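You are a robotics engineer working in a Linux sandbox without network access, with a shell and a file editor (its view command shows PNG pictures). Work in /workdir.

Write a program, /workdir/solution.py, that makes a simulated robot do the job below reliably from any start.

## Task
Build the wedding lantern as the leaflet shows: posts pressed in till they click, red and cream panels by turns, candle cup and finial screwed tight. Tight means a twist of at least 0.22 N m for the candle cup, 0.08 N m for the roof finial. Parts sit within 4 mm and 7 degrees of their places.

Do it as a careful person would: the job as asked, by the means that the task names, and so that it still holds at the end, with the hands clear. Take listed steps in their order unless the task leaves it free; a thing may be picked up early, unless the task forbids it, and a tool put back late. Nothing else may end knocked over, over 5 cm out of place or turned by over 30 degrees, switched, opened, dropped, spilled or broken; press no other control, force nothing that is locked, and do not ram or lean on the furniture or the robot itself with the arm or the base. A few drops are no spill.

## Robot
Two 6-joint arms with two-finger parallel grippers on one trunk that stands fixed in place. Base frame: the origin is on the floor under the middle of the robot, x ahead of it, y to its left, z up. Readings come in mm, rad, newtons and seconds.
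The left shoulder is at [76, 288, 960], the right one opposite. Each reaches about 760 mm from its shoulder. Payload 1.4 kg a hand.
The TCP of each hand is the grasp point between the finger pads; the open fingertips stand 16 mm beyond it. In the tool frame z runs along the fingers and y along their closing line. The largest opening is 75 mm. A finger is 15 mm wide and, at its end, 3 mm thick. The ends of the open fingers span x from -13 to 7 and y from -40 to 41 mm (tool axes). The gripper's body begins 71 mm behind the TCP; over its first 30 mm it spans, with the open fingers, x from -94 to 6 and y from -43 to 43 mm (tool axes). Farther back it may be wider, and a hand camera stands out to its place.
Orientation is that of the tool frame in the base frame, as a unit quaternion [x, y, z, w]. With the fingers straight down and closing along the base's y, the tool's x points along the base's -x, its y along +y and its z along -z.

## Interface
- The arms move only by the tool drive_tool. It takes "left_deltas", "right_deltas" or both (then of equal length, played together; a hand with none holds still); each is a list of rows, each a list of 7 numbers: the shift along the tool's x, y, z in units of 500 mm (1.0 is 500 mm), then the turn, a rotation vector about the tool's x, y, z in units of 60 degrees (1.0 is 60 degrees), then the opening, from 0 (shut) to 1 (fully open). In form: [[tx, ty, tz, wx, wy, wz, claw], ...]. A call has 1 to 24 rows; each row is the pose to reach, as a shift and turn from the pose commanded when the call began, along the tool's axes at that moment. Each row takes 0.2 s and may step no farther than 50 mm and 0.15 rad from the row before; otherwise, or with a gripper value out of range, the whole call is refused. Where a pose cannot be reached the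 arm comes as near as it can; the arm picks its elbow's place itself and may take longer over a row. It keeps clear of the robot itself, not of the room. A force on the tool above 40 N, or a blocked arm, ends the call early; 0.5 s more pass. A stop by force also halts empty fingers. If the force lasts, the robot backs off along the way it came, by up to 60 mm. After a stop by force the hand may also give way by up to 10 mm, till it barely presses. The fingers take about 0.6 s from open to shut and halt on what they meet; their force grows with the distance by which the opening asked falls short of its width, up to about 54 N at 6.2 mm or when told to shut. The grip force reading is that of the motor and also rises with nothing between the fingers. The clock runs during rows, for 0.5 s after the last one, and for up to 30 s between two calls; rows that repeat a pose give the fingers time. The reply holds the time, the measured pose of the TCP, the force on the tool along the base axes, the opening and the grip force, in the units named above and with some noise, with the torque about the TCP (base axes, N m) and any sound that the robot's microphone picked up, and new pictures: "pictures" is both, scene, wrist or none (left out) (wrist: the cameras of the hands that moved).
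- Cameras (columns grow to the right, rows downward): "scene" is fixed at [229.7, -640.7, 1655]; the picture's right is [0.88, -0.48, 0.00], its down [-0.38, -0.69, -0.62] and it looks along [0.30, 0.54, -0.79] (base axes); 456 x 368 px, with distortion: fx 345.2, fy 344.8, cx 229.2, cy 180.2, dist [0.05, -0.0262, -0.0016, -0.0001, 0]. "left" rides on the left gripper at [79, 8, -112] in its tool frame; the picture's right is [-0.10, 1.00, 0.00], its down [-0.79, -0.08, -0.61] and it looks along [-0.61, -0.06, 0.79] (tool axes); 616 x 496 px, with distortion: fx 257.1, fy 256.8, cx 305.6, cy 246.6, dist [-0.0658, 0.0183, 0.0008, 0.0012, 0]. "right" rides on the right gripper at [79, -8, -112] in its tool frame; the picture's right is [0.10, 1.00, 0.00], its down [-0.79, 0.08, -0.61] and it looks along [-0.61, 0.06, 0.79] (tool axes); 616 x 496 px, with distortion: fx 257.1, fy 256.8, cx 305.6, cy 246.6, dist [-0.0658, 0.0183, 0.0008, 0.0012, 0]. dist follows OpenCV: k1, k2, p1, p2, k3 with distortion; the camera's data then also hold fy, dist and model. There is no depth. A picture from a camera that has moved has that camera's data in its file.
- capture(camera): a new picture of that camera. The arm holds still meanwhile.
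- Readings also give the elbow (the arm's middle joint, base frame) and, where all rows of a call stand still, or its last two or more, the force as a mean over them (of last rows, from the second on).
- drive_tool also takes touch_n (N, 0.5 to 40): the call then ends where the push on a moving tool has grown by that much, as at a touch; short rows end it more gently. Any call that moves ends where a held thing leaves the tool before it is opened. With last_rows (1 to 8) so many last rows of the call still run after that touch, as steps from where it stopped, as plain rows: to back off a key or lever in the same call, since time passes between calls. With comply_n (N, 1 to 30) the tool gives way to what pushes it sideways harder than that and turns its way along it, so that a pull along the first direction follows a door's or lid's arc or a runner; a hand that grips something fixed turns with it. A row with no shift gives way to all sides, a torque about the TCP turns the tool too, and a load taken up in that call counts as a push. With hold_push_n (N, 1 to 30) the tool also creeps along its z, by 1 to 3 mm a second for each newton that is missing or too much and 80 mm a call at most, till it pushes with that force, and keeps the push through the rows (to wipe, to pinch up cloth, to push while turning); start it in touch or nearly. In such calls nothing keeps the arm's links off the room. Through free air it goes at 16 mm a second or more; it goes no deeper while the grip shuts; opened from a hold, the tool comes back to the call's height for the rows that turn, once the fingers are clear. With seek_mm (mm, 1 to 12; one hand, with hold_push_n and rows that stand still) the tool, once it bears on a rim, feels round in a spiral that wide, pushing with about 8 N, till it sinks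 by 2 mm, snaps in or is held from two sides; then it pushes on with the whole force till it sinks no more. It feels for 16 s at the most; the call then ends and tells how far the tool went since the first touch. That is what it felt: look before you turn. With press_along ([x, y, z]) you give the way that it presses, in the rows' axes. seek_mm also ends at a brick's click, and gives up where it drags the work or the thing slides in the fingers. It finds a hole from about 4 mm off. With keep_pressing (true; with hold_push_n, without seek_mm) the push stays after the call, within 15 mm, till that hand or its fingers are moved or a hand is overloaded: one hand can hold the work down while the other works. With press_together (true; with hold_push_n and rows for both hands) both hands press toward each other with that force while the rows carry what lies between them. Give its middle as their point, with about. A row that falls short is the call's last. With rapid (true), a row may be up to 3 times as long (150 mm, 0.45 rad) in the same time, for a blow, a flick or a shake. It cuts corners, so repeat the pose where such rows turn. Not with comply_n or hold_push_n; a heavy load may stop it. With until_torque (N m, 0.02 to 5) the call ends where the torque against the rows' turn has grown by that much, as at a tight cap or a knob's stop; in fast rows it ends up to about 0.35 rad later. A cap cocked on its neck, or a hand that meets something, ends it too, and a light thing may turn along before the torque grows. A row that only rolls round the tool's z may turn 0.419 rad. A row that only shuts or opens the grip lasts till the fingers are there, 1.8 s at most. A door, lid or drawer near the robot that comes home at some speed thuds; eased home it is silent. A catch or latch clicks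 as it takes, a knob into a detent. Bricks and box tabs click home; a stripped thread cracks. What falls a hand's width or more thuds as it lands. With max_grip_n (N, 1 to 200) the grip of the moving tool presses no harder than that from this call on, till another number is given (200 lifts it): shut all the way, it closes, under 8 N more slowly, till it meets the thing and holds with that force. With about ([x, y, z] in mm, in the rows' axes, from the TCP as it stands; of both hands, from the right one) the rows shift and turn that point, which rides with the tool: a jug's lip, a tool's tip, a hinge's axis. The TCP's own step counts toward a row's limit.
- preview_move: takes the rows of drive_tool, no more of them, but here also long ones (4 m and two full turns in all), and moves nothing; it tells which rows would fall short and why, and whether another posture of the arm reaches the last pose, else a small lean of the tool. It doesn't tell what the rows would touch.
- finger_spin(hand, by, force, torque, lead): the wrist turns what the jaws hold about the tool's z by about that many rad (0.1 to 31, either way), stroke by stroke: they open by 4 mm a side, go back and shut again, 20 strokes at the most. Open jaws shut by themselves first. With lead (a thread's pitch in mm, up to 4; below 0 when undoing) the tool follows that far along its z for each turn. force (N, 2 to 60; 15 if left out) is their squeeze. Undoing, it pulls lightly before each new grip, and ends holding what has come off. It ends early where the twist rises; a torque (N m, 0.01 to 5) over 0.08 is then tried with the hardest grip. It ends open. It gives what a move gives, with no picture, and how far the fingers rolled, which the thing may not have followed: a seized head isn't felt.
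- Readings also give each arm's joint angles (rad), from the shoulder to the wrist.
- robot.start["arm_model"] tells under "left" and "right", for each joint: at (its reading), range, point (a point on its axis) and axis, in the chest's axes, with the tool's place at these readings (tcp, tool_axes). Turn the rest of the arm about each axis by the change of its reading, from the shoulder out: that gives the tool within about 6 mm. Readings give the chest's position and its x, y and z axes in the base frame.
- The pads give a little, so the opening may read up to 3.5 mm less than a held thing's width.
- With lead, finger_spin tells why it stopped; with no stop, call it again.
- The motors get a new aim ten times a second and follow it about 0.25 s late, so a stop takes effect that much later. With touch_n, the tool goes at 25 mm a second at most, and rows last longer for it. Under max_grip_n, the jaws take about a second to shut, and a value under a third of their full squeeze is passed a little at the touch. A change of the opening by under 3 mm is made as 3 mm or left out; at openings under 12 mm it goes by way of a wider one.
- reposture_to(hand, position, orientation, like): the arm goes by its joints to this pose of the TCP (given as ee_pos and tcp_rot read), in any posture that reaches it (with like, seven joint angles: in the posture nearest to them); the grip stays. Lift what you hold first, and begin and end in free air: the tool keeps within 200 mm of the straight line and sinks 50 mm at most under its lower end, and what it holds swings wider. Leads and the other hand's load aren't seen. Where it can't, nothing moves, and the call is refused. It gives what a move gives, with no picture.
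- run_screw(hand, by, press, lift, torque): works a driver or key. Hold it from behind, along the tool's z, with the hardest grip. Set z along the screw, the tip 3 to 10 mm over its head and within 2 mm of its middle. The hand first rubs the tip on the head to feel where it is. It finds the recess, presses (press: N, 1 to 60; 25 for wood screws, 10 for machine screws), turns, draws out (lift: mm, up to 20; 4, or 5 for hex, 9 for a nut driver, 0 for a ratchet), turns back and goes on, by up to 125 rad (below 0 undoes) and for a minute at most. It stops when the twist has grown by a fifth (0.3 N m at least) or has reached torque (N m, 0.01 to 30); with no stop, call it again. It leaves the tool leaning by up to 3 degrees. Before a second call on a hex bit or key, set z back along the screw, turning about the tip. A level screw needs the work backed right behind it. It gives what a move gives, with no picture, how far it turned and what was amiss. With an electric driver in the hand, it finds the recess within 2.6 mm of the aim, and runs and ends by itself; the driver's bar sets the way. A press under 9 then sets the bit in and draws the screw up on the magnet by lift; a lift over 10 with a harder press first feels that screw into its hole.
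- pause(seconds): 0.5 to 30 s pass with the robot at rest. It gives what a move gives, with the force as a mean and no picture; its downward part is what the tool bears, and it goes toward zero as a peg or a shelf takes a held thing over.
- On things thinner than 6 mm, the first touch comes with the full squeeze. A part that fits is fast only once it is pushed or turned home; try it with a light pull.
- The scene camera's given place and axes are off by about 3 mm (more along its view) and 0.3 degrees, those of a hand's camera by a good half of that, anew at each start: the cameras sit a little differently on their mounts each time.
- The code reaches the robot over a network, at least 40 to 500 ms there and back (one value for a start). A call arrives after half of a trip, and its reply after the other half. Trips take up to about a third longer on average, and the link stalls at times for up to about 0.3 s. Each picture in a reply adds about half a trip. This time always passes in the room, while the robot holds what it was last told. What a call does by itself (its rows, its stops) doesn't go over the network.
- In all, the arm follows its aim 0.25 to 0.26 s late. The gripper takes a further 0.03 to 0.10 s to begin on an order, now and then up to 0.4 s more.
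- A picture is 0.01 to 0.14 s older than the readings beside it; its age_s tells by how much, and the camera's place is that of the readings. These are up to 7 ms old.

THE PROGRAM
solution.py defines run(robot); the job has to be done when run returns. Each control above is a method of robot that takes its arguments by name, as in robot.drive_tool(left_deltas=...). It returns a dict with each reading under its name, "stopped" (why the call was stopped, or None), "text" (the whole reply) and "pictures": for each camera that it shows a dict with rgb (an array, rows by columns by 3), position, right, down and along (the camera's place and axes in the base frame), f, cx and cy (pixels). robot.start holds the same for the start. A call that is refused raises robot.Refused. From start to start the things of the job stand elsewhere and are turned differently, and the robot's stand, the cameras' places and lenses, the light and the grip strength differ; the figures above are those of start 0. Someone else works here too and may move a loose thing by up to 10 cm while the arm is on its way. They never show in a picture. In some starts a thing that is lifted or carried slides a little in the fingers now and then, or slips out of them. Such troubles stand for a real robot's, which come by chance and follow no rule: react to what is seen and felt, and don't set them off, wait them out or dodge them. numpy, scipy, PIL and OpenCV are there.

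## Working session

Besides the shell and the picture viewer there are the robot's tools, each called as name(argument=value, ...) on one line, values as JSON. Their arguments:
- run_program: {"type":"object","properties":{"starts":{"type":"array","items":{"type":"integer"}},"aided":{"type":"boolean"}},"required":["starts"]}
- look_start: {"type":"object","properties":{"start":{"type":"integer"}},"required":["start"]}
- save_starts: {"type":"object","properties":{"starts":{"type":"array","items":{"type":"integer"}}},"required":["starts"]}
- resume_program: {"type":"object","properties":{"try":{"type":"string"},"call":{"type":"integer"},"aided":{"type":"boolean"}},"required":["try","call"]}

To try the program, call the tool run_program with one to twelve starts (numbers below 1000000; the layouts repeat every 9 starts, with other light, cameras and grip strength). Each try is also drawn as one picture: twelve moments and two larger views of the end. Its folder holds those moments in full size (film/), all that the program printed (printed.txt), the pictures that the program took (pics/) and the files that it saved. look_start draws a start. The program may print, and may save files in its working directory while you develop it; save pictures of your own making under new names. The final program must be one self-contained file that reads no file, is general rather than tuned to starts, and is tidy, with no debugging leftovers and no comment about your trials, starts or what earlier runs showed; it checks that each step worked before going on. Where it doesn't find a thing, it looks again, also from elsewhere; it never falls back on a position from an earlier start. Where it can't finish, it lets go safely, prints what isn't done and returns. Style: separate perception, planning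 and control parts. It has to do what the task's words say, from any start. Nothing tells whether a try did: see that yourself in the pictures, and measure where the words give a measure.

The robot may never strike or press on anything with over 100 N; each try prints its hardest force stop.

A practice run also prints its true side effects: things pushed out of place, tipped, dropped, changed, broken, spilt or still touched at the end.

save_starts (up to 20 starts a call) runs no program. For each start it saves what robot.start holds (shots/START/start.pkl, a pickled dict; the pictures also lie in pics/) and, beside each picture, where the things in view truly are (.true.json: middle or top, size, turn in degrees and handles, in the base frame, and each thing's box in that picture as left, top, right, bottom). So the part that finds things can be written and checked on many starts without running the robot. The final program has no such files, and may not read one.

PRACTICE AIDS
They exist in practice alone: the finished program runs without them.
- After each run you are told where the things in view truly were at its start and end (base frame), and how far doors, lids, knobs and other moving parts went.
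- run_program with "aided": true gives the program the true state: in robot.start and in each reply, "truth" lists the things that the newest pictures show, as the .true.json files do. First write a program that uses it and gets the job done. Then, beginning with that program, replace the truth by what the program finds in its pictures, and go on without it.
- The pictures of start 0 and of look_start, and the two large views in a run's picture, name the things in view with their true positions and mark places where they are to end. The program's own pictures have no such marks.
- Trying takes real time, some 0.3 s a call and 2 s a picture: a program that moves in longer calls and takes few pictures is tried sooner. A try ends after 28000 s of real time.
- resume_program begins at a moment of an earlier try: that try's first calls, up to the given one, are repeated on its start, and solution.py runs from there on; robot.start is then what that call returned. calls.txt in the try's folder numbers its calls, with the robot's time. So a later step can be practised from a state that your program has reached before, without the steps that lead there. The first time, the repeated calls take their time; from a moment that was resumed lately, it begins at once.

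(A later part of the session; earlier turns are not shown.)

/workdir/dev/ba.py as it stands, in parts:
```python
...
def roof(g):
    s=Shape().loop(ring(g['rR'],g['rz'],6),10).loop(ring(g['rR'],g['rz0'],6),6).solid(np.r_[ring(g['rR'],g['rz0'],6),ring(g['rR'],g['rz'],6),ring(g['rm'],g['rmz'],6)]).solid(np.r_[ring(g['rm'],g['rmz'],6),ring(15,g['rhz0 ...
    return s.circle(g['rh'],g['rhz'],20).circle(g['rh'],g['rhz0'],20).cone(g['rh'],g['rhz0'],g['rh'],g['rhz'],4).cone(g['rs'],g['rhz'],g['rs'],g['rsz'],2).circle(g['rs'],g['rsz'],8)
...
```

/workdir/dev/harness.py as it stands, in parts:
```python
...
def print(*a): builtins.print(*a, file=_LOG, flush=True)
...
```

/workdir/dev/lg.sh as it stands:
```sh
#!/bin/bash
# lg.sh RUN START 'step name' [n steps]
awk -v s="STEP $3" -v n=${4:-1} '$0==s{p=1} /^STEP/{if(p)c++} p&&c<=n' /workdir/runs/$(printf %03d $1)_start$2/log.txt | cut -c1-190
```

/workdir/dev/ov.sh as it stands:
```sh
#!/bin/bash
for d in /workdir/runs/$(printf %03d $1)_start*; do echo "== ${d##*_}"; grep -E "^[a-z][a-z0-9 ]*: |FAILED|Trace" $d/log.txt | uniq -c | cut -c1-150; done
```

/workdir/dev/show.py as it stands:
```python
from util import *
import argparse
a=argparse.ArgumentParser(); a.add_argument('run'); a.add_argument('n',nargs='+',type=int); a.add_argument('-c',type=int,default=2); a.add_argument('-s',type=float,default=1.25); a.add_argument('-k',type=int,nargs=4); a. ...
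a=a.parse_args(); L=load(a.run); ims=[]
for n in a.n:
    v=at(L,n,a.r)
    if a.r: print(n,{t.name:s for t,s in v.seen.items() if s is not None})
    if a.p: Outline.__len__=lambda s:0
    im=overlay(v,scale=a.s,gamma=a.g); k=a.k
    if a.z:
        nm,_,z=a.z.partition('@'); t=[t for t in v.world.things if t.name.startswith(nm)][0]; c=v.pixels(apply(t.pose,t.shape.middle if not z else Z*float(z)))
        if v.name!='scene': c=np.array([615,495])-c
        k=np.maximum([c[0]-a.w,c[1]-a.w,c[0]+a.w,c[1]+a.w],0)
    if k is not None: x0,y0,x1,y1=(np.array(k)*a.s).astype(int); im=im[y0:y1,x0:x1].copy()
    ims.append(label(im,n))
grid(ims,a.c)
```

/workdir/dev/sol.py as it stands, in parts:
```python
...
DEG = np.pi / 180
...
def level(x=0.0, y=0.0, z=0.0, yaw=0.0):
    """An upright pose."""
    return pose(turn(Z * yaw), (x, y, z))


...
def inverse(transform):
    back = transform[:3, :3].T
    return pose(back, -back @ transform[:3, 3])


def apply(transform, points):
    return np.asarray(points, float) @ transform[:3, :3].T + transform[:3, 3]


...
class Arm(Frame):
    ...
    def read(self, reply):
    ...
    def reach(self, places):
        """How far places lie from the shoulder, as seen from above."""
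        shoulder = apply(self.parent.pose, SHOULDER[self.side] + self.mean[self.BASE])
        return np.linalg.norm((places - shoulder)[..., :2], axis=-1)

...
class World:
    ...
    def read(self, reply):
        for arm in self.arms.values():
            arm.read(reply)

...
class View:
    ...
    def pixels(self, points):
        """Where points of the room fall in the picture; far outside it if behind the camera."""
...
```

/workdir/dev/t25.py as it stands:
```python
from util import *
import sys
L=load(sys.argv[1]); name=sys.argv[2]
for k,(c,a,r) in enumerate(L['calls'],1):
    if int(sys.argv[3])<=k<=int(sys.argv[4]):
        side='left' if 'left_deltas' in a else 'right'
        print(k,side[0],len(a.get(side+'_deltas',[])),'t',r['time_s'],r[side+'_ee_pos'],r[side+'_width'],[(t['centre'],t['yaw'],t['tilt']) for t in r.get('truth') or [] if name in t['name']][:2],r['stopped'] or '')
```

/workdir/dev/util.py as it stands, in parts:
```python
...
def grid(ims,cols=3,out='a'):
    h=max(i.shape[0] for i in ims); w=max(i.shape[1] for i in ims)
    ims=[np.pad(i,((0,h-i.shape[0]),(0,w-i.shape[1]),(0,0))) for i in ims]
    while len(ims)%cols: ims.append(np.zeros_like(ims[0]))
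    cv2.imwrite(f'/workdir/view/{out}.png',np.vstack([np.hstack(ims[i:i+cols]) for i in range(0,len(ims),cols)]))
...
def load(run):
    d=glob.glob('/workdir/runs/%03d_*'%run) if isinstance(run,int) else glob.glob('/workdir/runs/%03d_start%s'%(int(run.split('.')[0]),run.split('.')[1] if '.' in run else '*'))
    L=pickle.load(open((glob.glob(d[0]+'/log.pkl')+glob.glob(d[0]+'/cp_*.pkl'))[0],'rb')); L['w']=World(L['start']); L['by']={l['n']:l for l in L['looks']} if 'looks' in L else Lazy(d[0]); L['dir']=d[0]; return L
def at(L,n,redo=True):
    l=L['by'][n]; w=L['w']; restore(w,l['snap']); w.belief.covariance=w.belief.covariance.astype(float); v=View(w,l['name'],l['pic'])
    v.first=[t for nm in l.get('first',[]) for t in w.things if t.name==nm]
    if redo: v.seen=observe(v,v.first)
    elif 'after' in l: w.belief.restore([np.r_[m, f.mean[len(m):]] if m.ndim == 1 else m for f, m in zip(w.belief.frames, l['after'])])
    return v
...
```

run_program(starts=[40,41,42,43,44,45,46,47,48,49,50,55], aided=true)

```text
start 40: the program ran to its end; ended at 1490 s after 857 calls; force stops 0; side effects: none; picture: runs/028_start40/film.png
truly, at the start (base frame, mm): lantern deck middle [506.0, 119.0, 756.0], turned -87.0 degrees; battery candle middle [453.0, -72.0, 768.0], turned -114.0 degrees; wedding panel middle [482.0, -224.0, 803.0], turned -111.0 degrees; blossom panel middle [424.0, -375.0, 803.0], turned -111.0 degrees; wedding panel middle [462.0, -275.0, 803.0], turned -111.0 degrees; blossom panel middle [404.0, -426.0, 803.0], turned -111.0 degrees; wedding panel middle [443.0, -325.0, 803.0], turned -111.0 degrees; blossom panel middle [385.0, -476.0, 803.0], turned -111.0 degrees; lantern crown middle [546.0, 323.0, 748.0], turned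 -112.0 degrees; lantern roof middle [722.0, 147.0, 772.0], turned -76.0 degrees; candle cup middle [461.0, -2.0, 754.0], turned -83.0 degrees; lantern post middle [548.0, -250.0, 818.0], turned -111.0 degrees; lantern post middle [529.0, -300.0, 818.0], turned -111.0 degrees; lantern post middle [509.0, -350.0, 818.0], turned -111.0 degrees; lantern post middle [490.0, -401.0, 818.0], turned -111.0 degrees; lantern post middle [471.0, -451.0, 818.0], turned -111.0 degrees
truly, at the end (base frame, mm): lantern deck middle [463.0, -65.0, 786.0], turned -92.0 degrees; wedding panel middle [514.0, -67.0, 833.0], turned -2.0 degrees; blossom panel middle [488.0, -112.0, 833.0], turned -62.0 degrees; wedding panel middle [436.0, -107.0, 833.0], turned -122.0 degrees; blossom panel middle [492.0, -20.0, 833.0], turned -122.0 degrees; wedding panel middle [439.0, -18.0, 833.0], turned -62.0 degrees; blossom panel middle [413.0, -63.0, 833.0], turned -2.0 degrees; lantern crown middle [463.0, -65.0, 901.0], turned -153.0 degrees; lantern roof middle [463.0, -65.0, 933.0], turned -95.0 degrees; lantern post middle [515.0, -38.0, 841.0], turned -62.0 degrees; lantern post middle [466.0, -7.0, 841.0], turned -72.0 degrees; lantern post middle [512.0, -96.0, 841.0], turned -82.0 degrees; lantern post middle [414.0, -34.0, 841.0], turned -62.0 degrees; lantern post middle [461.0, -123.0, 841.0], turned -72.0 degrees; lantern post middle [412.0, -92.0, 841.0], turned -32.0 degrees; roof finial middle [463.0, -65.0, 974.0], turned -96.0 degrees

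start 41: the program ran to its end; ended at 1169 s after 733 calls; force stops 0; side effects: none; picture: runs/028_start41/film.png
truly, at the start (base frame, mm): lantern deck middle [565.0, 73.0, 756.0], turned -109.0 degrees; battery candle middle [462.0, -116.0, 768.0], turned -118.0 degrees; wedding panel middle [441.0, -232.0, 803.0], turned -101.0 degrees; blossom panel middle [410.0, -391.0, 803.0], turned -101.0 degrees; wedding panel middle [431.0, -285.0, 803.0], turned -101.0 degrees; blossom panel middle [400.0, -444.0, 803.0], turned -101.0 degrees; wedding panel middle [420.0, -338.0, 803.0], turned -101.0 degrees; blossom panel middle [389.0, -497.0, 803.0], turned -101.0 degrees; lantern crown middle [635.0, 277.0, 748.0], turned -89.0 degrees; lantern roof middle [792.0, 138.0, 772.0], turned -109.0 degrees; candle cup middle [513.0, -51.0, 754.0], turned -86.0 degrees; lantern post middle [511.0, -245.0, 818.0], turned -101.0 degrees; lantern post middle [500.0, -298.0, 818.0], turned -101.0 degrees; lantern post middle [490.0, -351.0, 818.0], turned -101.0 degrees; lantern post middle [480.0, -404.0, 818.0], turned -101.0 degrees; lantern post middle [469.0, -457.0, 818.0], turned -101.0 degrees
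truly, at the end (base frame, mm): lantern deck middle [492.0, -100.0, 786.0], turned -159.0 degrees; wedding panel middle [545.0, -109.0, 833.0], turned -9.0 degrees; blossom panel middle [511.0, -150.0, 833.0], turned -69.0 degrees; wedding panel middle [460.0, -139.0, 833.0], turned -129.0 degrees; blossom panel middle [524.0, -61.0, 833.0], turned -129.0 degrees; wedding panel middle [474.0, -53.0, 833.0], turned -69.0 degrees; blossom panel middle [443.0, -92.0, 833.0], turned -9.0 degrees; lantern crown middle [492.0, -100.0, 901.0], turned -160.0 degrees; lantern roof middle [861.0, 113.0, 772.0], turned -108.0 degrees; lantern post middle [546.0, -80.0, 841.0], turned -61.0 degrees; lantern post middle [501.0, -43.0, 841.0], turned -70.0 degrees; lantern post middle [537.0, -137.0, 841.0], turned -69.0 degrees; lantern post middle [447.0, -64.0, 841.0], turned -49.0 degrees; lantern post middle [483.0, -157.0, 841.0], turned -59.0 degrees; lantern post middle [438.0, -121.0, 841.0], turned -50.0 degrees; roof finial middle [525.0, 72.0, 757.0], turned -50.0 degrees
FAILED the roof

start 42: the program ran to its end; ended at 1401 s after 901 calls; force stops 0; side effects: none; picture: runs/028_start42/film.png
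truly, at the start (base frame, mm): lantern deck middle [530.0, 160.0, 756.0], turned -100.0 degrees; battery candle middle [463.0, -132.0, 768.0], turned -93.0 degrees; wedding panel middle [467.0, -233.0, 803.0], turned -100.0 degrees; blossom panel middle [439.0, -393.0, 803.0], turned -100.0 degrees; wedding panel middle [457.0, -287.0, 803.0], turned -100.0 degrees; blossom panel middle [430.0, -446.0, 803.0], turned -100.0 degrees; wedding panel middle [448.0, -340.0, 803.0], turned -100.0 degrees; blossom panel middle [420.0, -499.0, 803.0], turned -100.0 degrees; lantern crown middle [551.0, 350.0, 748.0], turned -101.0 degrees; lantern roof middle [714.0, 213.0, 772.0], turned -92.0 degrees; candle cup middle [491.0, 22.0, 754.0], turned -110.0 degrees; lantern post middle [537.0, -246.0, 818.0], turned -100.0 degrees; lantern post middle [527.0, -299.0, 818.0], turned -100.0 degrees; lantern post middle [518.0, -352.0, 818.0], turned -100.0 degrees; lantern post middle [509.0, -405.0, 818.0], turned -100.0 degrees; lantern post middle [500.0, -459.0, 818.0], turned -100.0 degrees
truly, at the end (base frame, mm): lantern deck middle [479.0, -102.0, 786.0], turned -93.0 degrees; blossom panel middle [501.0, -147.0, 833.0], turned -63.0 degrees; wedding panel middle [449.0, -147.0, 833.0], turned -123.0 degrees; blossom panel middle [430.0, -99.0, 833.0], turned -3.0 degrees; lantern crown middle [479.0, -102.0, 901.0], turned -154.0 degrees; lantern roof middle [479.0, -102.0, 933.0], turned -157.0 degrees; candle cup middle [479.0, -102.0, 817.0], turned -141.0 degrees; lantern post middle [527.0, -134.0, 841.0], turned -83.0 degrees; lantern post middle [475.0, -160.0, 841.0], turned -73.0 degrees; lantern post middle [430.0, -70.0, 841.0], turned -43.0 degrees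; lantern post middle [427.0, -128.0, 841.0], turned -53.0 degrees; roof finial middle [479.0, -102.0, 974.0], turned -72.0 degrees; panel rack middle [471.0, -371.0, 753.0], turned -100.0 degrees; lantern foot middle [479.0, -102.0, 776.0], turned -96.0 degrees

start 43: the program ran to its end; ended at 1166 s after 253 calls; force stops 0; side effects: lant finial is still touched; picture: runs/028_start43/film.png
truly, at the start (base frame, mm): lantern deck middle [505.0, 165.0, 756.0], turned -95.0 degrees; battery candle middle [466.0, -32.0, 768.0], turned -92.0 degrees; wedding panel middle [530.0, -177.0, 803.0], turned -116.0 degrees; blossom panel middle [459.0, -322.0, 803.0], turned -116.0 degrees; wedding panel middle [506.0, -225.0, 803.0], turned -116.0 degrees; blossom panel middle [436.0, -371.0, 803.0], turned -116.0 degrees; wedding panel middle [483.0, -274.0, 803.0], turned -116.0 degrees; blossom panel middle [412.0, -420.0, 803.0], turned -116.0 degrees; lantern crown middle [513.0, 353.0, 748.0], turned -99.0 degrees; lantern roof middle [685.0, 207.0, 772.0], turned -94.0 degrees; candle cup middle [464.0, 31.0, 754.0], turned -70.0 degrees; lantern post middle [594.0, -208.0, 818.0], turned -116.0 degrees; lantern post middle [570.0, -256.0, 818.0], turned -116.0 degrees; lantern post middle [547.0, -305.0, 818.0], turned -116.0 degrees; lantern post middle [523.0, -353.0, 818.0], turned -116.0 degrees; lantern post middle [500.0, -402.0, 818.0], turned -116.0 degrees
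truly, at the end (base frame, mm): lantern deck middle [584.0, -46.0, 786.0], turned -87.0 degrees; battery candle middle [585.0, -45.0, 846.0], turned -109.0 degrees; wedding panel middle [530.0, -177.0, 803.0], turned -116.0 degrees; blossom panel middle [459.0, -322.0, 803.0], turned -116.0 degrees; wedding panel middle [506.0, -225.0, 803.0], turned -116.0 degrees; blossom panel middle [436.0, -371.0, 803.0], turned -116.0 degrees; wedding panel middle [483.0, -274.0, 803.0], turned -116.0 degrees; blossom panel middle [412.0, -420.0, 803.0], turned -116.0 degrees; lantern crown middle [513.0, 353.0, 748.0], turned -99.0 degrees; lantern roof middle [685.0, 207.0, 772.0], turned -94.0 degrees; candle cup middle [585.0, -46.0, 817.0], turned -122.0 degrees; lantern post middle [594.0, -208.0, 818.0], turned -116.0 degrees; lantern post middle [570.0, -256.0, 818.0], turned -116.0 degrees; lantern post middle [547.0, -305.0, 818.0], turned -116.0 degrees; lantern post middle [523.0, -353.0, 818.0], turned -116.0 degrees; lantern post middle [500.0, -402.0, 818.0], turned -116.0 degrees
FAILED bringing the lantern within reach

start 44: the program ran to its end; ended at 1750 s after 894 calls; force stops 0; side effects: none; picture: runs/028_start44/film.png
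truly, at the start (base frame, mm): lantern deck middle [491.0, 201.0, 756.0], turned -94.0 degrees; battery candle middle [461.0, -7.0, 768.0], turned -109.0 degrees; wedding panel middle [502.0, -159.0, 803.0], turned -93.0 degrees; blossom panel middle [492.0, -321.0, 803.0], turned -93.0 degrees; wedding panel middle [498.0, -213.0, 803.0], turned -93.0 degrees; blossom panel middle [489.0, -375.0, 803.0], turned -93.0 degrees; wedding panel middle [495.0, -267.0, 803.0], turned -93.0 degrees; blossom panel middle [485.0, -429.0, 803.0], turned -93.0 degrees; lantern crown middle [529.0, 404.0, 748.0], turned -90.0 degrees; lantern roof middle [742.0, 285.0, 772.0], turned -64.0 degrees; candle cup middle [476.0, 74.0, 754.0], turned -81.0 degrees; lantern post middle [572.0, -163.0, 818.0], turned -93.0 degrees; lantern post middle [569.0, -217.0, 818.0], turned -93.0 degrees; lantern post middle [566.0, -271.0, 818.0], turned -93.0 degrees; lantern post middle [563.0, -325.0, 818.0], turned -93.0 degrees; lantern post middle [560.0, -379.0, 818.0], turned -93.0 degrees
truly, at the end (base frame, mm): lantern deck middle [464.0, -39.0, 786.0], turned -89.0 degrees; wedding panel middle [515.0, -38.0, 833.0], turned 1.0 degrees; blossom panel middle [489.0, -80.0, 833.0], turned -59.0 degrees; wedding panel middle [440.0, -83.0, 833.0], turned -119.0 degrees; blossom panel middle [487.0, 2.0, 833.0], turned -119.0 degrees; blossom panel middle [414.0, -40.0, 833.0], turned 1.0 degrees; lantern crown middle [464.0, -39.0, 901.0], turned 150.0 degrees; lantern roof middle [464.0, -39.0, 933.0], turned -92.0 degrees; lantern post middle [515.0, -67.0, 841.0], turned -69.0 degrees; lantern post middle [413.0, -11.0, 841.0], turned -49.0 degrees; lantern post middle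 [465.0, -97.0, 841.0], turned -59.0 degrees; lantern post middle [415.0, -69.0, 841.0], turned -48.0 degrees; roof finial middle [464.0, -39.0, 974.0], turned -125.0 degrees; panel rack middle [521.0, -296.0, 753.0], turned -93.0 degrees; lantern foot middle [465.0, -39.0, 776.0], turned -93.0 degrees

start 45: the program ran to its end; ended at 1610 s after 886 calls; force stops 0; side effects: none; picture: runs/028_start45/film.png
truly, at the start (base frame, mm): lantern deck middle [533.0, 154.0, 756.0], turned -98.0 degrees; battery candle middle [460.0, -56.0, 768.0], turned -119.0 degrees; wedding panel middle [477.0, -225.0, 803.0], turned -90.0 degrees; blossom panel middle [476.0, -387.0, 803.0], turned -90.0 degrees; wedding panel middle [477.0, -279.0, 803.0], turned -90.0 degrees; blossom panel middle [476.0, -441.0, 803.0], turned -90.0 degrees; wedding panel middle [476.0, -333.0, 803.0], turned -90.0 degrees; blossom panel middle [475.0, -495.0, 803.0], turned -90.0 degrees; lantern crown middle [661.0, 361.0, 748.0], turned -98.0 degrees; lantern roof middle [696.0, 180.0, 772.0], turned -96.0 degrees; candle cup middle [493.0, 36.0, 754.0], turned -108.0 degrees; lantern post middle [548.0, -226.0, 818.0], turned -90.0 degrees; lantern post middle [548.0, -280.0, 818.0], turned -90.0 degrees; lantern post middle [547.0, -334.0, 818.0], turned -90.0 degrees; lantern post middle [547.0, -388.0, 818.0], turned -90.0 degrees; lantern post middle [547.0, -442.0, 818.0], turned -90.0 degrees
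truly, at the end (base frame, mm): lantern deck middle [490.0, -85.0, 786.0], turned -91.0 degrees; wedding panel middle [541.0, -86.0, 833.0], turned -1.0 degrees; blossom panel middle [514.0, -129.0, 833.0], turned -61.0 degrees; wedding panel middle [464.0, -128.0, 833.0], turned -121.0 degrees; blossom panel middle [516.0, -42.0, 833.0], turned -121.0 degrees; wedding panel middle [465.0, -38.0, 833.0], turned -61.0 degrees; blossom panel middle [440.0, -84.0, 833.0], turned -1.0 degrees; lantern crown middle [490.0, -85.0, 901.0], turned -152.0 degrees; lantern roof middle [490.0, -85.0, 933.0], turned -155.0 degrees; candle cup middle [490.0, -85.0, 817.0], turned -148.0 degrees; lantern post middle [541.0, -57.0, 841.0], turned -52.0 degrees; lantern post middle [540.0, -115.0, 841.0], turned -71.0 degrees; lantern post middle [492.0, -27.0, 841.0], turned -61.0 degrees; lantern post middle [489.0, -143.0, 841.0], turned -61.0 degrees; lantern post middle [441.0, -55.0, 841.0], turned -42.0 degrees; lantern post middle [439.0, -113.0, 841.0], turned -42.0 degrees

start 46: the program ran to its end; ended at 1727 s after 891 calls; force stops 0; side effects: none; picture: runs/028_start46/film.png
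truly, at the start (base frame, mm): lantern deck middle [561.0, 153.0, 756.0], turned -98.0 degrees; battery candle middle [491.0, -55.0, 768.0], turned -98.0 degrees; wedding panel middle [497.0, -194.0, 803.0], turned -103.0 degrees; blossom panel middle [461.0, -351.0, 803.0], turned -103.0 degrees; wedding panel middle [485.0, -246.0, 803.0], turned -103.0 degrees; blossom panel middle [449.0, -404.0, 803.0], turned -103.0 degrees; wedding panel middle [473.0, -299.0, 803.0], turned -103.0 degrees; blossom panel middle [436.0, -457.0, 803.0], turned -103.0 degrees; lantern crown middle [623.0, 361.0, 748.0], turned -122.0 degrees; lantern roof middle [719.0, 133.0, 772.0], turned -97.0 degrees; candle cup middle [482.0, 8.0, 754.0], turned -101.0 degrees; lantern post middle [567.0, -210.0, 818.0], turned -103.0 degrees; lantern post middle [554.0, -262.0, 818.0], turned -103.0 degrees; lantern post middle [542.0, -315.0, 818.0], turned -103.0 degrees; lantern post middle [530.0, -367.0, 818.0], turned -103.0 degrees; lantern post middle [518.0, -420.0, 818.0], turned -103.0 degrees
truly, at the end (base frame, mm): lantern deck middle [483.0, -85.0, 786.0], turned -93.0 degrees; wedding panel middle [533.0, -88.0, 833.0], turned -2.0 degrees; blossom panel middle [506.0, -130.0, 833.0], turned -63.0 degrees; wedding panel middle [455.0, -127.0, 833.0], turned -122.0 degrees; blossom panel middle [510.0, -43.0, 833.0], turned -122.0 degrees; wedding panel middle [459.0, -38.0, 833.0], turned -63.0 degrees; blossom panel middle [436.0, -83.0, 833.0], turned -3.0 degrees; lantern crown middle [483.0, -85.0, 901.0], turned -154.0 degrees; lantern roof middle [483.0, -85.0, 933.0], turned -156.0 degrees; candle cup middle [483.0, -86.0, 817.0], turned -109.0 degrees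; lantern post middle [534.0, -59.0, 841.0], turned -63.0 degrees; lantern post middle [532.0, -117.0, 841.0], turned -92.0 degrees; lantern post middle [486.0, -27.0, 841.0], turned -73.0 degrees; lantern post middle [480.0, -143.0, 841.0], turned -73.0 degrees; lantern post middle [434.0, -54.0, 841.0], turned -53.0 degrees; lantern post middle [431.0, -112.0, 841.0], turned -53.0 degrees

start 47: the program ran to its end; ended at 1437 s after 885 calls; force stops 0; side effects: none; picture: runs/028_start47/film.png
truly, at the start (base frame, mm): lantern deck middle [486.0, 120.0, 756.0], turned -97.0 degrees; battery candle middle [584.0, 36.0, 768.0], turned -113.0 degrees; wedding panel middle [440.0, -194.0, 803.0], turned -91.0 degrees; blossom panel middle [439.0, -356.0, 803.0], turned -91.0 degrees; wedding panel middle [440.0, -248.0, 803.0], turned -91.0 degrees; blossom panel middle [438.0, -410.0, 803.0], turned -91.0 degrees; wedding panel middle [439.0, -302.0, 803.0], turned -91.0 degrees; blossom panel middle [438.0, -464.0, 803.0], turned -91.0 degrees; lantern crown middle [529.0, 313.0, 748.0], turned -109.0 degrees; lantern roof middle [686.0, 192.0, 772.0], turned -99.0 degrees; candle cup middle [424.0, 10.0, 754.0], turned -104.0 degrees; lantern post middle [511.0, -194.0, 818.0], turned -91.0 degrees; lantern post middle [511.0, -248.0, 818.0], turned -91.0 degrees; lantern post middle [510.0, -302.0, 818.0], turned -91.0 degrees; lantern post middle [510.0, -356.0, 818.0], turned -91.0 degrees; lantern post middle [509.0, -410.0, 818.0], turned -91.0 degrees
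truly, at the end (base frame, mm): lantern deck middle [451.0, -65.0, 786.0], turned 149.0 degrees; wedding panel middle [502.0, -65.0, 833.0], turned -1.0 degrees; blossom panel middle [476.0, -108.0, 833.0], turned -60.0 degrees; wedding panel middle [425.0, -108.0, 833.0], turned -120.0 degrees; wedding panel middle [426.0, -18.0, 833.0], turned -61.0 degrees; blossom panel middle [401.0, -64.0, 833.0], turned -1.0 degrees; lantern crown middle [452.0, -64.0, 901.0], turned -151.0 degrees; lantern roof middle [452.0, -64.0, 933.0], turned -154.0 degrees; lantern post middle [452.0, -7.0, 841.0], turned -49.0 degrees; lantern post middle [501.0, -94.0, 841.0], turned -71.0 degrees; lantern post middle [402.0, -35.0, 841.0], turned -48.0 degrees; lantern post middle [451.0, -123.0, 841.0], turned -51.0 degrees; lantern post middle [401.0, -93.0, 841.0], turned -41.0 degrees; roof finial middle [452.0, -64.0, 974.0], turned -107.0 degrees; panel rack middle [467.0, -329.0, 753.0], turned -91.0 degrees; lantern foot middle [451.0, -64.0, 776.0], turned -164.0 degrees

start 48: the program ran to its end; ended at 1434 s after 857 calls; force stops 0; side effects: none; picture: runs/028_start48/film.png
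truly, at the start (base frame, mm): lantern deck middle [499.0, 119.0, 756.0], turned -108.0 degrees; battery candle middle [461.0, -57.0, 768.0], turned -100.0 degrees; wedding panel middle [548.0, -308.0, 803.0], turned -122.0 degrees; blossom panel middle [463.0, -446.0, 803.0], turned -122.0 degrees; wedding panel middle [520.0, -354.0, 803.0], turned -122.0 degrees; blossom panel middle [434.0, -492.0, 803.0], turned -122.0 degrees; wedding panel middle [491.0, -400.0, 803.0], turned -122.0 degrees; blossom panel middle [406.0, -538.0, 803.0], turned -122.0 degrees; lantern crown middle [535.0, 305.0, 748.0], turned -93.0 degrees; lantern roof middle [685.0, 157.0, 772.0], turned -100.0 degrees; candle cup middle [465.0, -1.0, 754.0], turned -86.0 degrees; lantern post middle [608.0, -346.0, 818.0], turned -122.0 degrees; lantern post middle [580.0, -391.0, 818.0], turned -122.0 degrees; lantern post middle [552.0, -437.0, 818.0], turned -122.0 degrees; lantern post middle [523.0, -483.0, 818.0], turned -122.0 degrees; lantern post middle [495.0, -529.0, 818.0], turned -122.0 degrees
truly, at the end (base frame, mm): lantern deck middle [496.0, -104.0, 786.0], turned -155.0 degrees; blossom panel middle [519.0, -153.0, 833.0], turned -65.0 degrees; wedding panel middle [466.0, -148.0, 833.0], turned -125.0 degrees; blossom panel middle [447.0, -100.0, 833.0], turned -5.0 degrees; lantern crown middle [496.0, -104.0, 901.0], turned -156.0 degrees; lantern roof middle [496.0, -104.0, 933.0], turned -158.0 degrees; candle cup middle [497.0, -104.0, 817.0], turned -127.0 degrees; lantern post middle [544.0, -137.0, 841.0], turned -95.0 degrees; lantern post middle [492.0, -162.0, 841.0], turned -85.0 degrees; lantern post middle [449.0, -71.0, 841.0], turned -65.0 degrees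; lantern post middle [444.0, -129.0, 841.0], turned -64.0 degrees; roof finial middle [496.0, -104.0, 974.0], turned -55.0 degrees; panel rack middle [501.0, -438.0, 753.0], turned -122.0 degrees; lantern foot middle [497.0, -104.0, 776.0], turned -100.0 degrees

start 49: the program ran to its end; ended at 1382 s after 864 calls; force stops 0; side effects: none; picture: runs/028_start49/film.png
truly, at the start (base frame, mm): lantern deck middle [506.0, 119.0, 756.0], turned -87.0 degrees; battery candle middle [453.0, -72.0, 768.0], turned -114.0 degrees; wedding panel middle [482.0, -224.0, 803.0], turned -111.0 degrees; blossom panel middle [424.0, -375.0, 803.0], turned -111.0 degrees; wedding panel middle [462.0, -275.0, 803.0], turned -111.0 degrees; blossom panel middle [404.0, -426.0, 803.0], turned -111.0 degrees; wedding panel middle [443.0, -325.0, 803.0], turned -111.0 degrees; blossom panel middle [385.0, -476.0, 803.0], turned -111.0 degrees; lantern crown middle [546.0, 323.0, 748.0], turned -112.0 degrees; lantern roof middle [722.0, 147.0, 772.0], turned -76.0 degrees; candle cup middle [461.0, -2.0, 754.0], turned -83.0 degrees; lantern post middle [548.0, -250.0, 818.0], turned -111.0 degrees; lantern post middle [529.0, -300.0, 818.0], turned -111.0 degrees; lantern post middle [509.0, -350.0, 818.0], turned -111.0 degrees; lantern post middle [490.0, -401.0, 818.0], turned -111.0 degrees; lantern post middle [471.0, -451.0, 818.0], turned -111.0 degrees
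truly, at the end (base frame, mm): lantern deck middle [470.0, -67.0, 786.0], turned -96.0 degrees; blossom panel middle [490.0, -110.0, 833.0], turned -66.0 degrees; wedding panel middle [441.0, -108.0, 833.0], turned -125.0 degrees; blossom panel middle [500.0, -26.0, 833.0], turned -126.0 degrees; wedding panel middle [450.0, -21.0, 833.0], turned -65.0 degrees; blossom panel middle [424.0, -63.0, 833.0], turned -6.0 degrees; lantern crown middle [470.0, -67.0, 901.0], turned -157.0 degrees; lantern roof middle [470.0, -67.0, 933.0], turned -99.0 degrees; lantern post middle [523.0, -43.0, 841.0], turned -65.0 degrees; lantern post middle [476.0, -10.0, 841.0], turned -75.0 degrees; lantern post middle [518.0, -101.0, 841.0], turned -76.0 degrees; lantern post middle [423.0, -34.0, 841.0], turned -66.0 degrees; lantern post middle [465.0, -125.0, 841.0], turned -65.0 degrees; lantern post middle [418.0, -91.0, 841.0], turned -25.0 degrees; roof finial middle [470.0, -67.0, 974.0], turned -109.0 degrees; panel rack middle [459.0, -360.0, 753.0], turned -111.0 degrees

start 50: the program ran to its end; ended at 1080 s after 708 calls; force stops 0; side effects: none; picture: runs/028_start50/film.png
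truly, at the start (base frame, mm): lantern deck middle [565.0, 73.0, 756.0], turned -109.0 degrees; battery candle middle [462.0, -116.0, 768.0], turned -118.0 degrees; wedding panel middle [441.0, -232.0, 803.0], turned -101.0 degrees; blossom panel middle [410.0, -391.0, 803.0], turned -101.0 degrees; wedding panel middle [431.0, -285.0, 803.0], turned -101.0 degrees; blossom panel middle [400.0, -444.0, 803.0], turned -101.0 degrees; wedding panel middle [420.0, -338.0, 803.0], turned -101.0 degrees; blossom panel middle [389.0, -497.0, 803.0], turned -101.0 degrees; lantern crown middle [635.0, 277.0, 748.0], turned -89.0 degrees; lantern roof middle [792.0, 138.0, 772.0], turned -109.0 degrees; candle cup middle [513.0, -51.0, 754.0], turned -86.0 degrees; lantern post middle [511.0, -245.0, 818.0], turned -101.0 degrees; lantern post middle [500.0, -298.0, 818.0], turned -101.0 degrees; lantern post middle [490.0, -351.0, 818.0], turned -101.0 degrees; lantern post middle [480.0, -404.0, 818.0], turned -101.0 degrees; lantern post middle [469.0, -457.0, 818.0], turned -101.0 degrees
truly, at the end (base frame, mm): lantern deck middle [516.0, -109.0, 786.0], turned -172.0 degrees; battery candle middle [517.0, -108.0, 846.0], turned -118.0 degrees; wedding panel middle [563.0, -128.0, 833.0], turned -21.0 degrees; blossom panel middle [524.0, -162.0, 833.0], turned -82.0 degrees; wedding panel middle [479.0, -138.0, 833.0], turned -142.0 degrees; blossom panel middle [400.0, -444.0, 803.0], turned -101.0 degrees; wedding panel middle [509.0, -60.0, 833.0], turned -81.0 degrees; blossom panel middle [389.0, -497.0, 803.0], turned -101.0 degrees; lantern crown middle [635.0, 277.0, 748.0], turned -89.0 degrees; lantern roof middle [792.0, 138.0, 772.0], turned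 -109.0 degrees; candle cup middle [517.0, -109.0, 817.0], turned -135.0 degrees; lantern post middle [573.0, -101.0, 841.0], turned -73.0 degrees; lantern post middle [538.0, -55.0, 841.0], turned -73.0 degrees; lantern post middle [552.0, -155.0, 841.0], turned -72.0 degrees; lantern post middle [480.0, -64.0, 841.0], turned -52.0 degrees; lantern post middle [494.0, -163.0, 841.0], turned -61.0 degrees
FAILED cream panel 2

start 55: the program ran to its end; ended at 1466 s after 915 calls; force stops 0; side effects: none; picture: runs/028_start55/film.png
truly, at the start (base frame, mm): lantern deck middle [561.0, 153.0, 756.0], turned -98.0 degrees; battery candle middle [491.0, -55.0, 768.0], turned -98.0 degrees; wedding panel middle [497.0, -194.0, 803.0], turned -103.0 degrees; blossom panel middle [461.0, -351.0, 803.0], turned -103.0 degrees; wedding panel middle [485.0, -246.0, 803.0], turned -103.0 degrees; blossom panel middle [449.0, -404.0, 803.0], turned -103.0 degrees; wedding panel middle [473.0, -299.0, 803.0], turned -103.0 degrees; blossom panel middle [436.0, -457.0, 803.0], turned -103.0 degrees; lantern crown middle [623.0, 361.0, 748.0], turned -122.0 degrees; lantern roof middle [719.0, 133.0, 772.0], turned -97.0 degrees; candle cup middle [482.0, 8.0, 754.0], turned -101.0 degrees; lantern post middle [567.0, -210.0, 818.0], turned -103.0 degrees; lantern post middle [554.0, -262.0, 818.0], turned -103.0 degrees; lantern post middle [542.0, -315.0, 818.0], turned -103.0 degrees; lantern post middle [530.0, -367.0, 818.0], turned -103.0 degrees; lantern post middle [518.0, -420.0, 818.0], turned -103.0 degrees
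truly, at the end (base frame, mm): lantern deck middle [496.0, -95.0, 786.0], turned -97.0 degrees; wedding panel middle [546.0, -102.0, 833.0], turned -7.0 degrees; blossom panel middle [516.0, -141.0, 833.0], turned -67.0 degrees; wedding panel middle [466.0, -136.0, 833.0], turned -127.0 degrees; blossom panel middle [443.0, -89.0, 833.0], turned -7.0 degrees; lantern crown middle [496.0, -95.0, 901.0], turned -158.0 degrees; lantern roof middle [496.0, -95.0, 933.0], turned -100.0 degrees; candle cup middle [496.0, -95.0, 817.0], turned -112.0 degrees; lantern post middle [543.0, -130.0, 841.0], turned -77.0 degrees; lantern post middle [450.0, -60.0, 841.0], turned -57.0 degrees; lantern post middle [489.0, -153.0, 841.0], turned -67.0 degrees; lantern post middle [443.0, -118.0, 841.0], turned -57.0 degrees; roof finial middle [496.0, -95.0, 974.0], turned -111.0 degrees; panel rack middle [494.0, -331.0, 753.0], turned -103.0 degrees; lantern foot middle [496.0, -95.0, 776.0], turned -102.0 degrees
```

```bash
cd /workdir/dev; ./ov.sh 28; ./lg.sh 28 41 'the roof' | head -20 | cut -c1-140;  ./lg.sh 28 43 'bringing the lantern within reach' | head -16 | cut -c1-140; grep -o "\[.*" <(./lg.sh 28 50 'bringing the lantern within reach' 2) | cut -c1-10 >/dev/null;  ./lg.sh 28 50 'bringing the lantern within reach' 2 | cut -c1-110 | grep -v twist;  ./lg.sh 28 50 'checking that the candle cup is tight' | grep twist | awk '{printf "%s ",$2}'
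```

```text
== start40
      1 red panel 2: the red panel 2 doesn't go in
== start41
      1 the deck: the foot isn't where it was
      2 the roof: the roof isn't where it was
     10 the roof: no grip reaches the roof
      1 FAILED the roof
== start42
      1 the candle: the candle doesn't go in
      1 red panel 2: the red panel 2 doesn't go in
== start43
      1 bringing the lantern within reach: the place of the finial is out of reach
     11 bringing the lantern within reach: there is no free spot for the finial
      1 FAILED bringing the lantern within reach
      1 emptying the left hand: the place of the finial is out of reach
      5 emptying the left hand: there is no free spot for the finial
      6 emptying the right hand: there is no free spot for the finial
      6 taking the left hand away: there is no free spot for the finial
      6 taking the right hand away: there is no free spot for the finial
== start44
      1 the candle: the candle doesn't go in
      1 cream panel 3: the cream panel 3 doesn't go in
== start45
      1 post 5: the post 5 doesn't go in
      1 red panel 3: the red panel 3 doesn't go in
== start46
      1 the candle: the candle doesn't go in
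      1 cream panel 3: the cream panel 3 doesn't go in
== start47
      1 the candle cup: stopped in row 8 (left hand): the held thing left the tool; the commanded pose is now the measured one
      1 the candle cup: the foot isn't where it was
== start48
      1 the crown: stopped in row 1 (left hand): the held thing left the tool; the commanded pose is now the measured one
== start49
      1 post 1: the post 1 doesn't go in
== start50
      4 the deck: the deck doesn't go in
      1 the candle cup: the arm fell short
      1 the candle cup: the foot isn't where it was
     12 cream panel 2: no grip takes the cream panel 2 straight to its place
      1 FAILED cream panel 2
== start55
      1 red panel 2: the red panel 2 doesn't go in
STEP the roof
  look #697 left roof True n84 a0.96 d[ 0.1 -3.2  2.2] seen 1 missed [] 0.1s
  look #700 left roof True n86 a0.93 d[ 0.4  0.2 -0.3] seen 1 missed [] 0.1s
   width 0.0 #702
  look #707 left roof False n83 a0.18 d[0. 0. 0.] seen 0 missed ['roof'] 0.1s
  look #711 left roof False n89 a0.26 d[0. 0. 0.] seen 0 missed ['roof'] 0.1s
the roof: the roof isn't where it was
  look #712 left seen 0 missed [] 0.0s
   confirmed roof None [821.5 129.9 740.0 | 0.0 -0.0 10.5]
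  look #715 left roof True n82 a0.88 d[1.6 0.9 2.5] seen 1 missed [] 0.1s
  look #718 left roof True n86 a0.88 d[-0.1 -0.5  0.3] seen 1 missed [] 0.1s
   width 0.0 #720
  look #725 left roof False n82 a0.27 d[0. 0. 0.] seen 0 missed ['roof'] 0.1s
  look #730 left roof False n89 a0.21 d[0. 0. 0.] seen 0 missed ['roof'] 0.1s
the roof: the roof isn't where it was
  look #731 left seen 0 missed [] 0.0s
   confirmed roof None [858.8 114.5 740.1 | 0.0 0.0 12.8]
the roof: no grip reaches the roof
the roof: no grip reaches the roof
the roof: no grip reaches the roof
STEP bringing the lantern within reach
  look #209 left finial True n48 a0.89 d[-2.4 -0.8  1.2] seen 11 missed ['red panel 1'] 0.3s
  look #211 left finial True n49 a0.93 d[0.7 1.  0.3] seen 8 missed ['post 1', 'post 2', 'red panel 1'] 0.4s
   width 23.8 #213
  look #216 left seen 2 missed [] 0.2s
     held True [3.0 0.0 17.8 | -55.1 -151.5 9.7] 23.8
bringing the lantern within reach: the place of the finial is out of reach
   width 23.8 #217
bringing the lantern within reach: there is no free spot for the finial
   width 23.8 #218
bringing the lantern within reach: there is no free spot for the finial
   width 23.8 #219
bringing the lantern within reach: there is no free spot for the finial
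   width 23.8 #220
bringing the lantern within reach: there is no free spot for the finial
   width 23.8 #221
STEP bringing the lantern within reach
  look #338 right finial True n48 a0.94 d[-1.7  0.7 -0.2] seen 7 missed [] 0.3s
  look #340 right finial True n48 a0.82 d[-0.2  0.2  0.3] seen 7 missed [] 0.2s
   width 24.0 #342
  look #345 right seen 1 missed ['roof'] 0.2s
     held True [6.2 -0.1 19.2 | -13.3 -150.9 3.3] 24.0
  look #350 right finial True n48 a0.89 d[0.5 0.5 1.3] seen 3 missed [] 0.2s
  look #353 right candle cup True n68 a0.90 d[ 0.2 -2.8 -1.5] seen 3 missed [] 0.2s
  look #355 right candle cup True n72 a0.89 d[-0.1 -0.5 -0.2] seen 3 missed [] 0.2s
   width 39.0 #357
  look #362 right foot None n20 a0.10 d[2.1 1.4 0.5] deck True n197 a0.97 d[1.9 1.7 0.5] candle cup True n72 a
  look #364 right candle cup True n62 a0.95 d[-0.8 -1.2 -0.3] seen 6 missed [] 0.2s
  look #366 right candle cup True n65 a0.88 d[ 0.1 -0.9  0. ] seen 6 missed [] 0.2s
   width 39.0 #368
  look #373 right foot None n24 a0.42 d[3.6 2.9 0.3] deck True n186 a0.91 d[3.4 3.  0.3] candle cup True n62 a
  look #375 right candle cup True n62 a0.93 d[-0.1 -0.  -0.4] seen 7 missed [] 0.2s
  look #377 right candle cup True n66 a0.87 d[-0.1  0.2  0.5] seen 7 missed [] 0.2s
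   width 39.0 #379
  look #384 right foot None n26 a0.31 d[-4.1 -1.6  0.2] deck True n197 a0.96 d[-4.4 -1.5  0.2] candle cup True
== checkpoint s4 call 384 t 178.3 570.3
   cpu 8.5 01:26:14
STEP checking that the candle cup is tight
   stroke right 110 15
  look #386 right candle cup True n63 a0.95 d[-0.5 -0.4 -0.4] seen 6 missed [] 0.2s
  look #388 right candle cup True n65 a0.89 d[ 0.2 -0.6  0.1] seen 6 missed [] 0.2s
   width 39.0 #391
  look #399 right deck True n191 a0.94 d[-0.3 -0.2  0.6] candle cup True n63 a0.91 d[-0.1 -0.   0.7] seen 6 mi
   height 0.08 [516.8 -128.3 769.4 | 0.2 0.2 -52.2]
== checkpoint s5 call 399 t 178.3 588.5
   cpu 1.2 01:26:44
0.30 0.31 0.18 0.64 
```

```bash
cd /workdir/dev; export OMP_NUM_THREADS=1; python3 t25.py 28.41 'lantern roof' 697 704; for r in 25.14 27.32; do ./lg.sh ${r%.*} ${r#*.} 'the roof' | head -5 | cut -c1-100; done; n=$(./lg.sh 27 32 'the roof' | grep -m1 width | sed 's/.*#//'); python3 t25.py 27.32 'lantern roof' $((n-2)) $((n+4)); ./lg.sh 28 48 'the crown' | grep -v look | cut -c1-100 | head -20; python3 show.py 28.41 700 718 -z roof@10 -w 110
```

```text
697 l 1 t 1104.2 [699.2, 171.5, 765.4] 19.8 [([792.0, 138.0, 772.0], -109.0, 0)] 
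698 l 3 t 1105.6 [708.0, 169.9, 762.0] 19.8 [([792.0, 138.0, 772.0], -109.0, 0)] 
699 l 3 t 1106.8 [723.1, 160.6, 761.3] 19.8 [([792.0, 138.0, 772.0], -109.0, 0)] 
700 l 1 t 1107.6 [723.1, 160.6, 761.4] 19.8 [([792.0, 138.0, 772.0], -109.0, 0)] 
701 l 1 t 1108.6 [726.4, 159.7, 760.5] 19.8 [([792.0, 138.0, 772.0], -109.0, 0)] 
702 l 1 t 1110.4 [725.9, 160.5, 760.1] 0.0 [([826.0, 126.0, 772.0], -110.0, 0)] 
703 l 16 t 1114.2 [652.7, 178.2, 755.4] 0.0 [([826.0, 126.0, 772.0], -110.0, 0)] 
704 l 2 t 1115.2 [652.6, 178.2, 755.3] 0.0 [([826.0, 126.0, 772.0], -110.0, 0)] 
STEP the roof
  look #686 left roof True n82 a0.78 d[ 2.8 -1.1  4.2] seen 1 missed [] 0.2s
  look #689 left roof True n86 a0.81 d[-0.2 -1.1  0.6] seen 1 missed [] 0.2s
   width 11.0 #691
  look #696 left roof True n81 a0.85 d[ 2.3 -2.4  2.5] seen 1 missed [] 0.2s
689 l 1 t 1257.0 [722.9, 162.0, 762.4] 19.7 [([792.0, 138.0, 772.0], -109.0, 0)] 
690 l 1 t 1258.3 [725.4, 160.8, 760.2] 19.7 [([792.0, 138.0, 772.0], -109.0, 0)] 
691 l 1 t 1259.9 [724.2, 159.3, 758.4] 11.0 [([792.0, 138.0, 772.0], -109.0, 0)] 
692 l 16 t 1263.9 [653.9, 178.4, 757.3] 10.9 [([722.0, 155.0, 772.0], -108.0, 0)] 
693 l 2 t 1265.1 [653.9, 178.6, 757.6] 10.9 [([722.0, 155.0, 772.0], -108.0, 0)] 
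694 l 1 t 1266.1 [653.9, 178.8, 758.1] 19.8 [([722.0, 155.0, 772.0], -108.0, 0)] 
695 l 4 t 1267.7 [626.4, 187.7, 760.6] 19.8 [([722.0, 155.0, 772.0], -108.0, 0)] 
STEP the crown
   width 23.8 #623
   #625 drive_tool stopped in row 1 (left hand): the held thing left the tool; the commanded pose is
the crown: stopped in row 1 (left hand): the held thing left the tool; the commanded pose is now the
   width 0.0 #626
   confirmed crown None [522.2 306.8 740.0 | 0.0 0.0 26.5]
   width 23.8 #638
     held True [8.6 -52.0 17.2 | -0.0 -134.8 -0.0] 23.8
     miss 3.72 [-3.1 3.9 4.8 | 0.4 0.9 0.2] slack -0.17
     miss 1.74 [-2.8 0.6 -4.2 | -0.3 0.5 -0.5] slack -0.15
     miss 0.85 [0.8 0.3 1.6 | -0.3 -0.2 -0.7] slack -0.20
     miss 0.33 [0.8 0.3 0.7 | -0.3 -0.1 -0.6] slack -0.20
     offset [-0.2 -0.5 4.5 | -0.7 0.3 -0.1] [ 0.2 -0.5  0.3]
     offset [1.0 -0.6 0.3 | -0.7 0.0 -0.2] [ 2.  -0.8  4.8]
== checkpoint s18 call 665 t 1098.7 1099.5
   cpu 8.9 01:43:46
```

View /workdir/view/a.png

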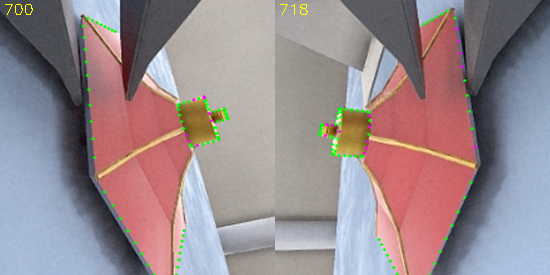

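```bash
cd /workdir/dev; export OMP_NUM_THREADS=1; cat > t29.py <<'EOF'
from util import *
ims=[]
for run,n in (('28.41',700),('28.41',718),('27.32',689)):
    L=load(run); w=L['w']; v=at(L,n,False); a=w.arms['left']
    def show():
        T=inverse(w.roof.pose)@a.pose; k=round(np.arctan2(-T[1,3],-T[0,3])/(np.pi/3)-.5)+.5; T=level(yaw=-k*np.pi/3)@T
        print(run,n,apply(T,[[0,a.width/2,16],[0,-a.width/2,16]]).round(1).tolist(),'z',T[:3,2],'q',a.angles/DEG,L['calls'][n-1][2]['left_wrist_force'], round(a.reach(w.roof.place)))
    show(); c=v.pixels(apply(a.pose,[0,0,10])).astype(int)
    im=cv2.resize((255*(v.rgb[c[1]-45:c[1]+45,c[0]-45:c[0]+45,::-1]/255)**.6).astype(np.uint8),None,fx=4,fy=4,interpolation=cv2.INTER_CUBIC); ims.append(np.rot90(im,-1 if n==718 else 1).copy())
    a.read(L['calls'][n][2]); n+=1; show()
grid(ims)
EOF
python3 t29.py
```

```text
28.41 700 [[-66.4, 0.3, 6.0], [-58.1, 0.3, 24.0]] z [ 0.91 -0.   -0.42] q [  5.18  75.92  67.49 -27.33  77.49  86.86] [-2.4, 0.8, 0.4] 752
28.41 701 [[-62.8, -0.1, 5.0], [-54.6, -0.1, 23.0]] z [ 0.91 -0.01 -0.42] q [  5.14  76.96  65.53 -26.54  77.06  86.69] [-6.9, 0.8, 2.4] 752
28.41 718 [[-58.3, 0.6, 25.2], [-66.7, 0.5, 7.0]] z [ 0.91  0.   -0.42] q [ 14.16  80.27  57.21 -22.14  84.98 -89.71] [-3.8, 0.6, 2.3] 787
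28.41 719 [[-55.6, -0.3, 24.1], [-64.0, -0.4, 5.9]] z [ 0.91  0.   -0.42] q [ 14.27  81.15  55.55 -21.36  85.08 -89.66] [-8.7, 2.9, 3.9] 787
27.32 689 [[-66.7, 1.7, 6.6], [-58.4, 1.8, 24.4]] z [ 0.91  0.   -0.42] q [  5.12  75.57  67.89 -27.31  77.71  86.83] [-1.2, 0.9, 1.4] 751
27.32 690 [[-63.8, 0.7, 4.4], [-55.5, 0.7, 22.3]] z [ 0.91 -0.01 -0.42] q [  5.06  76.71  66.07 -26.71  77.11  86.68] [-7.4, 0.1, 3.5] 751
```

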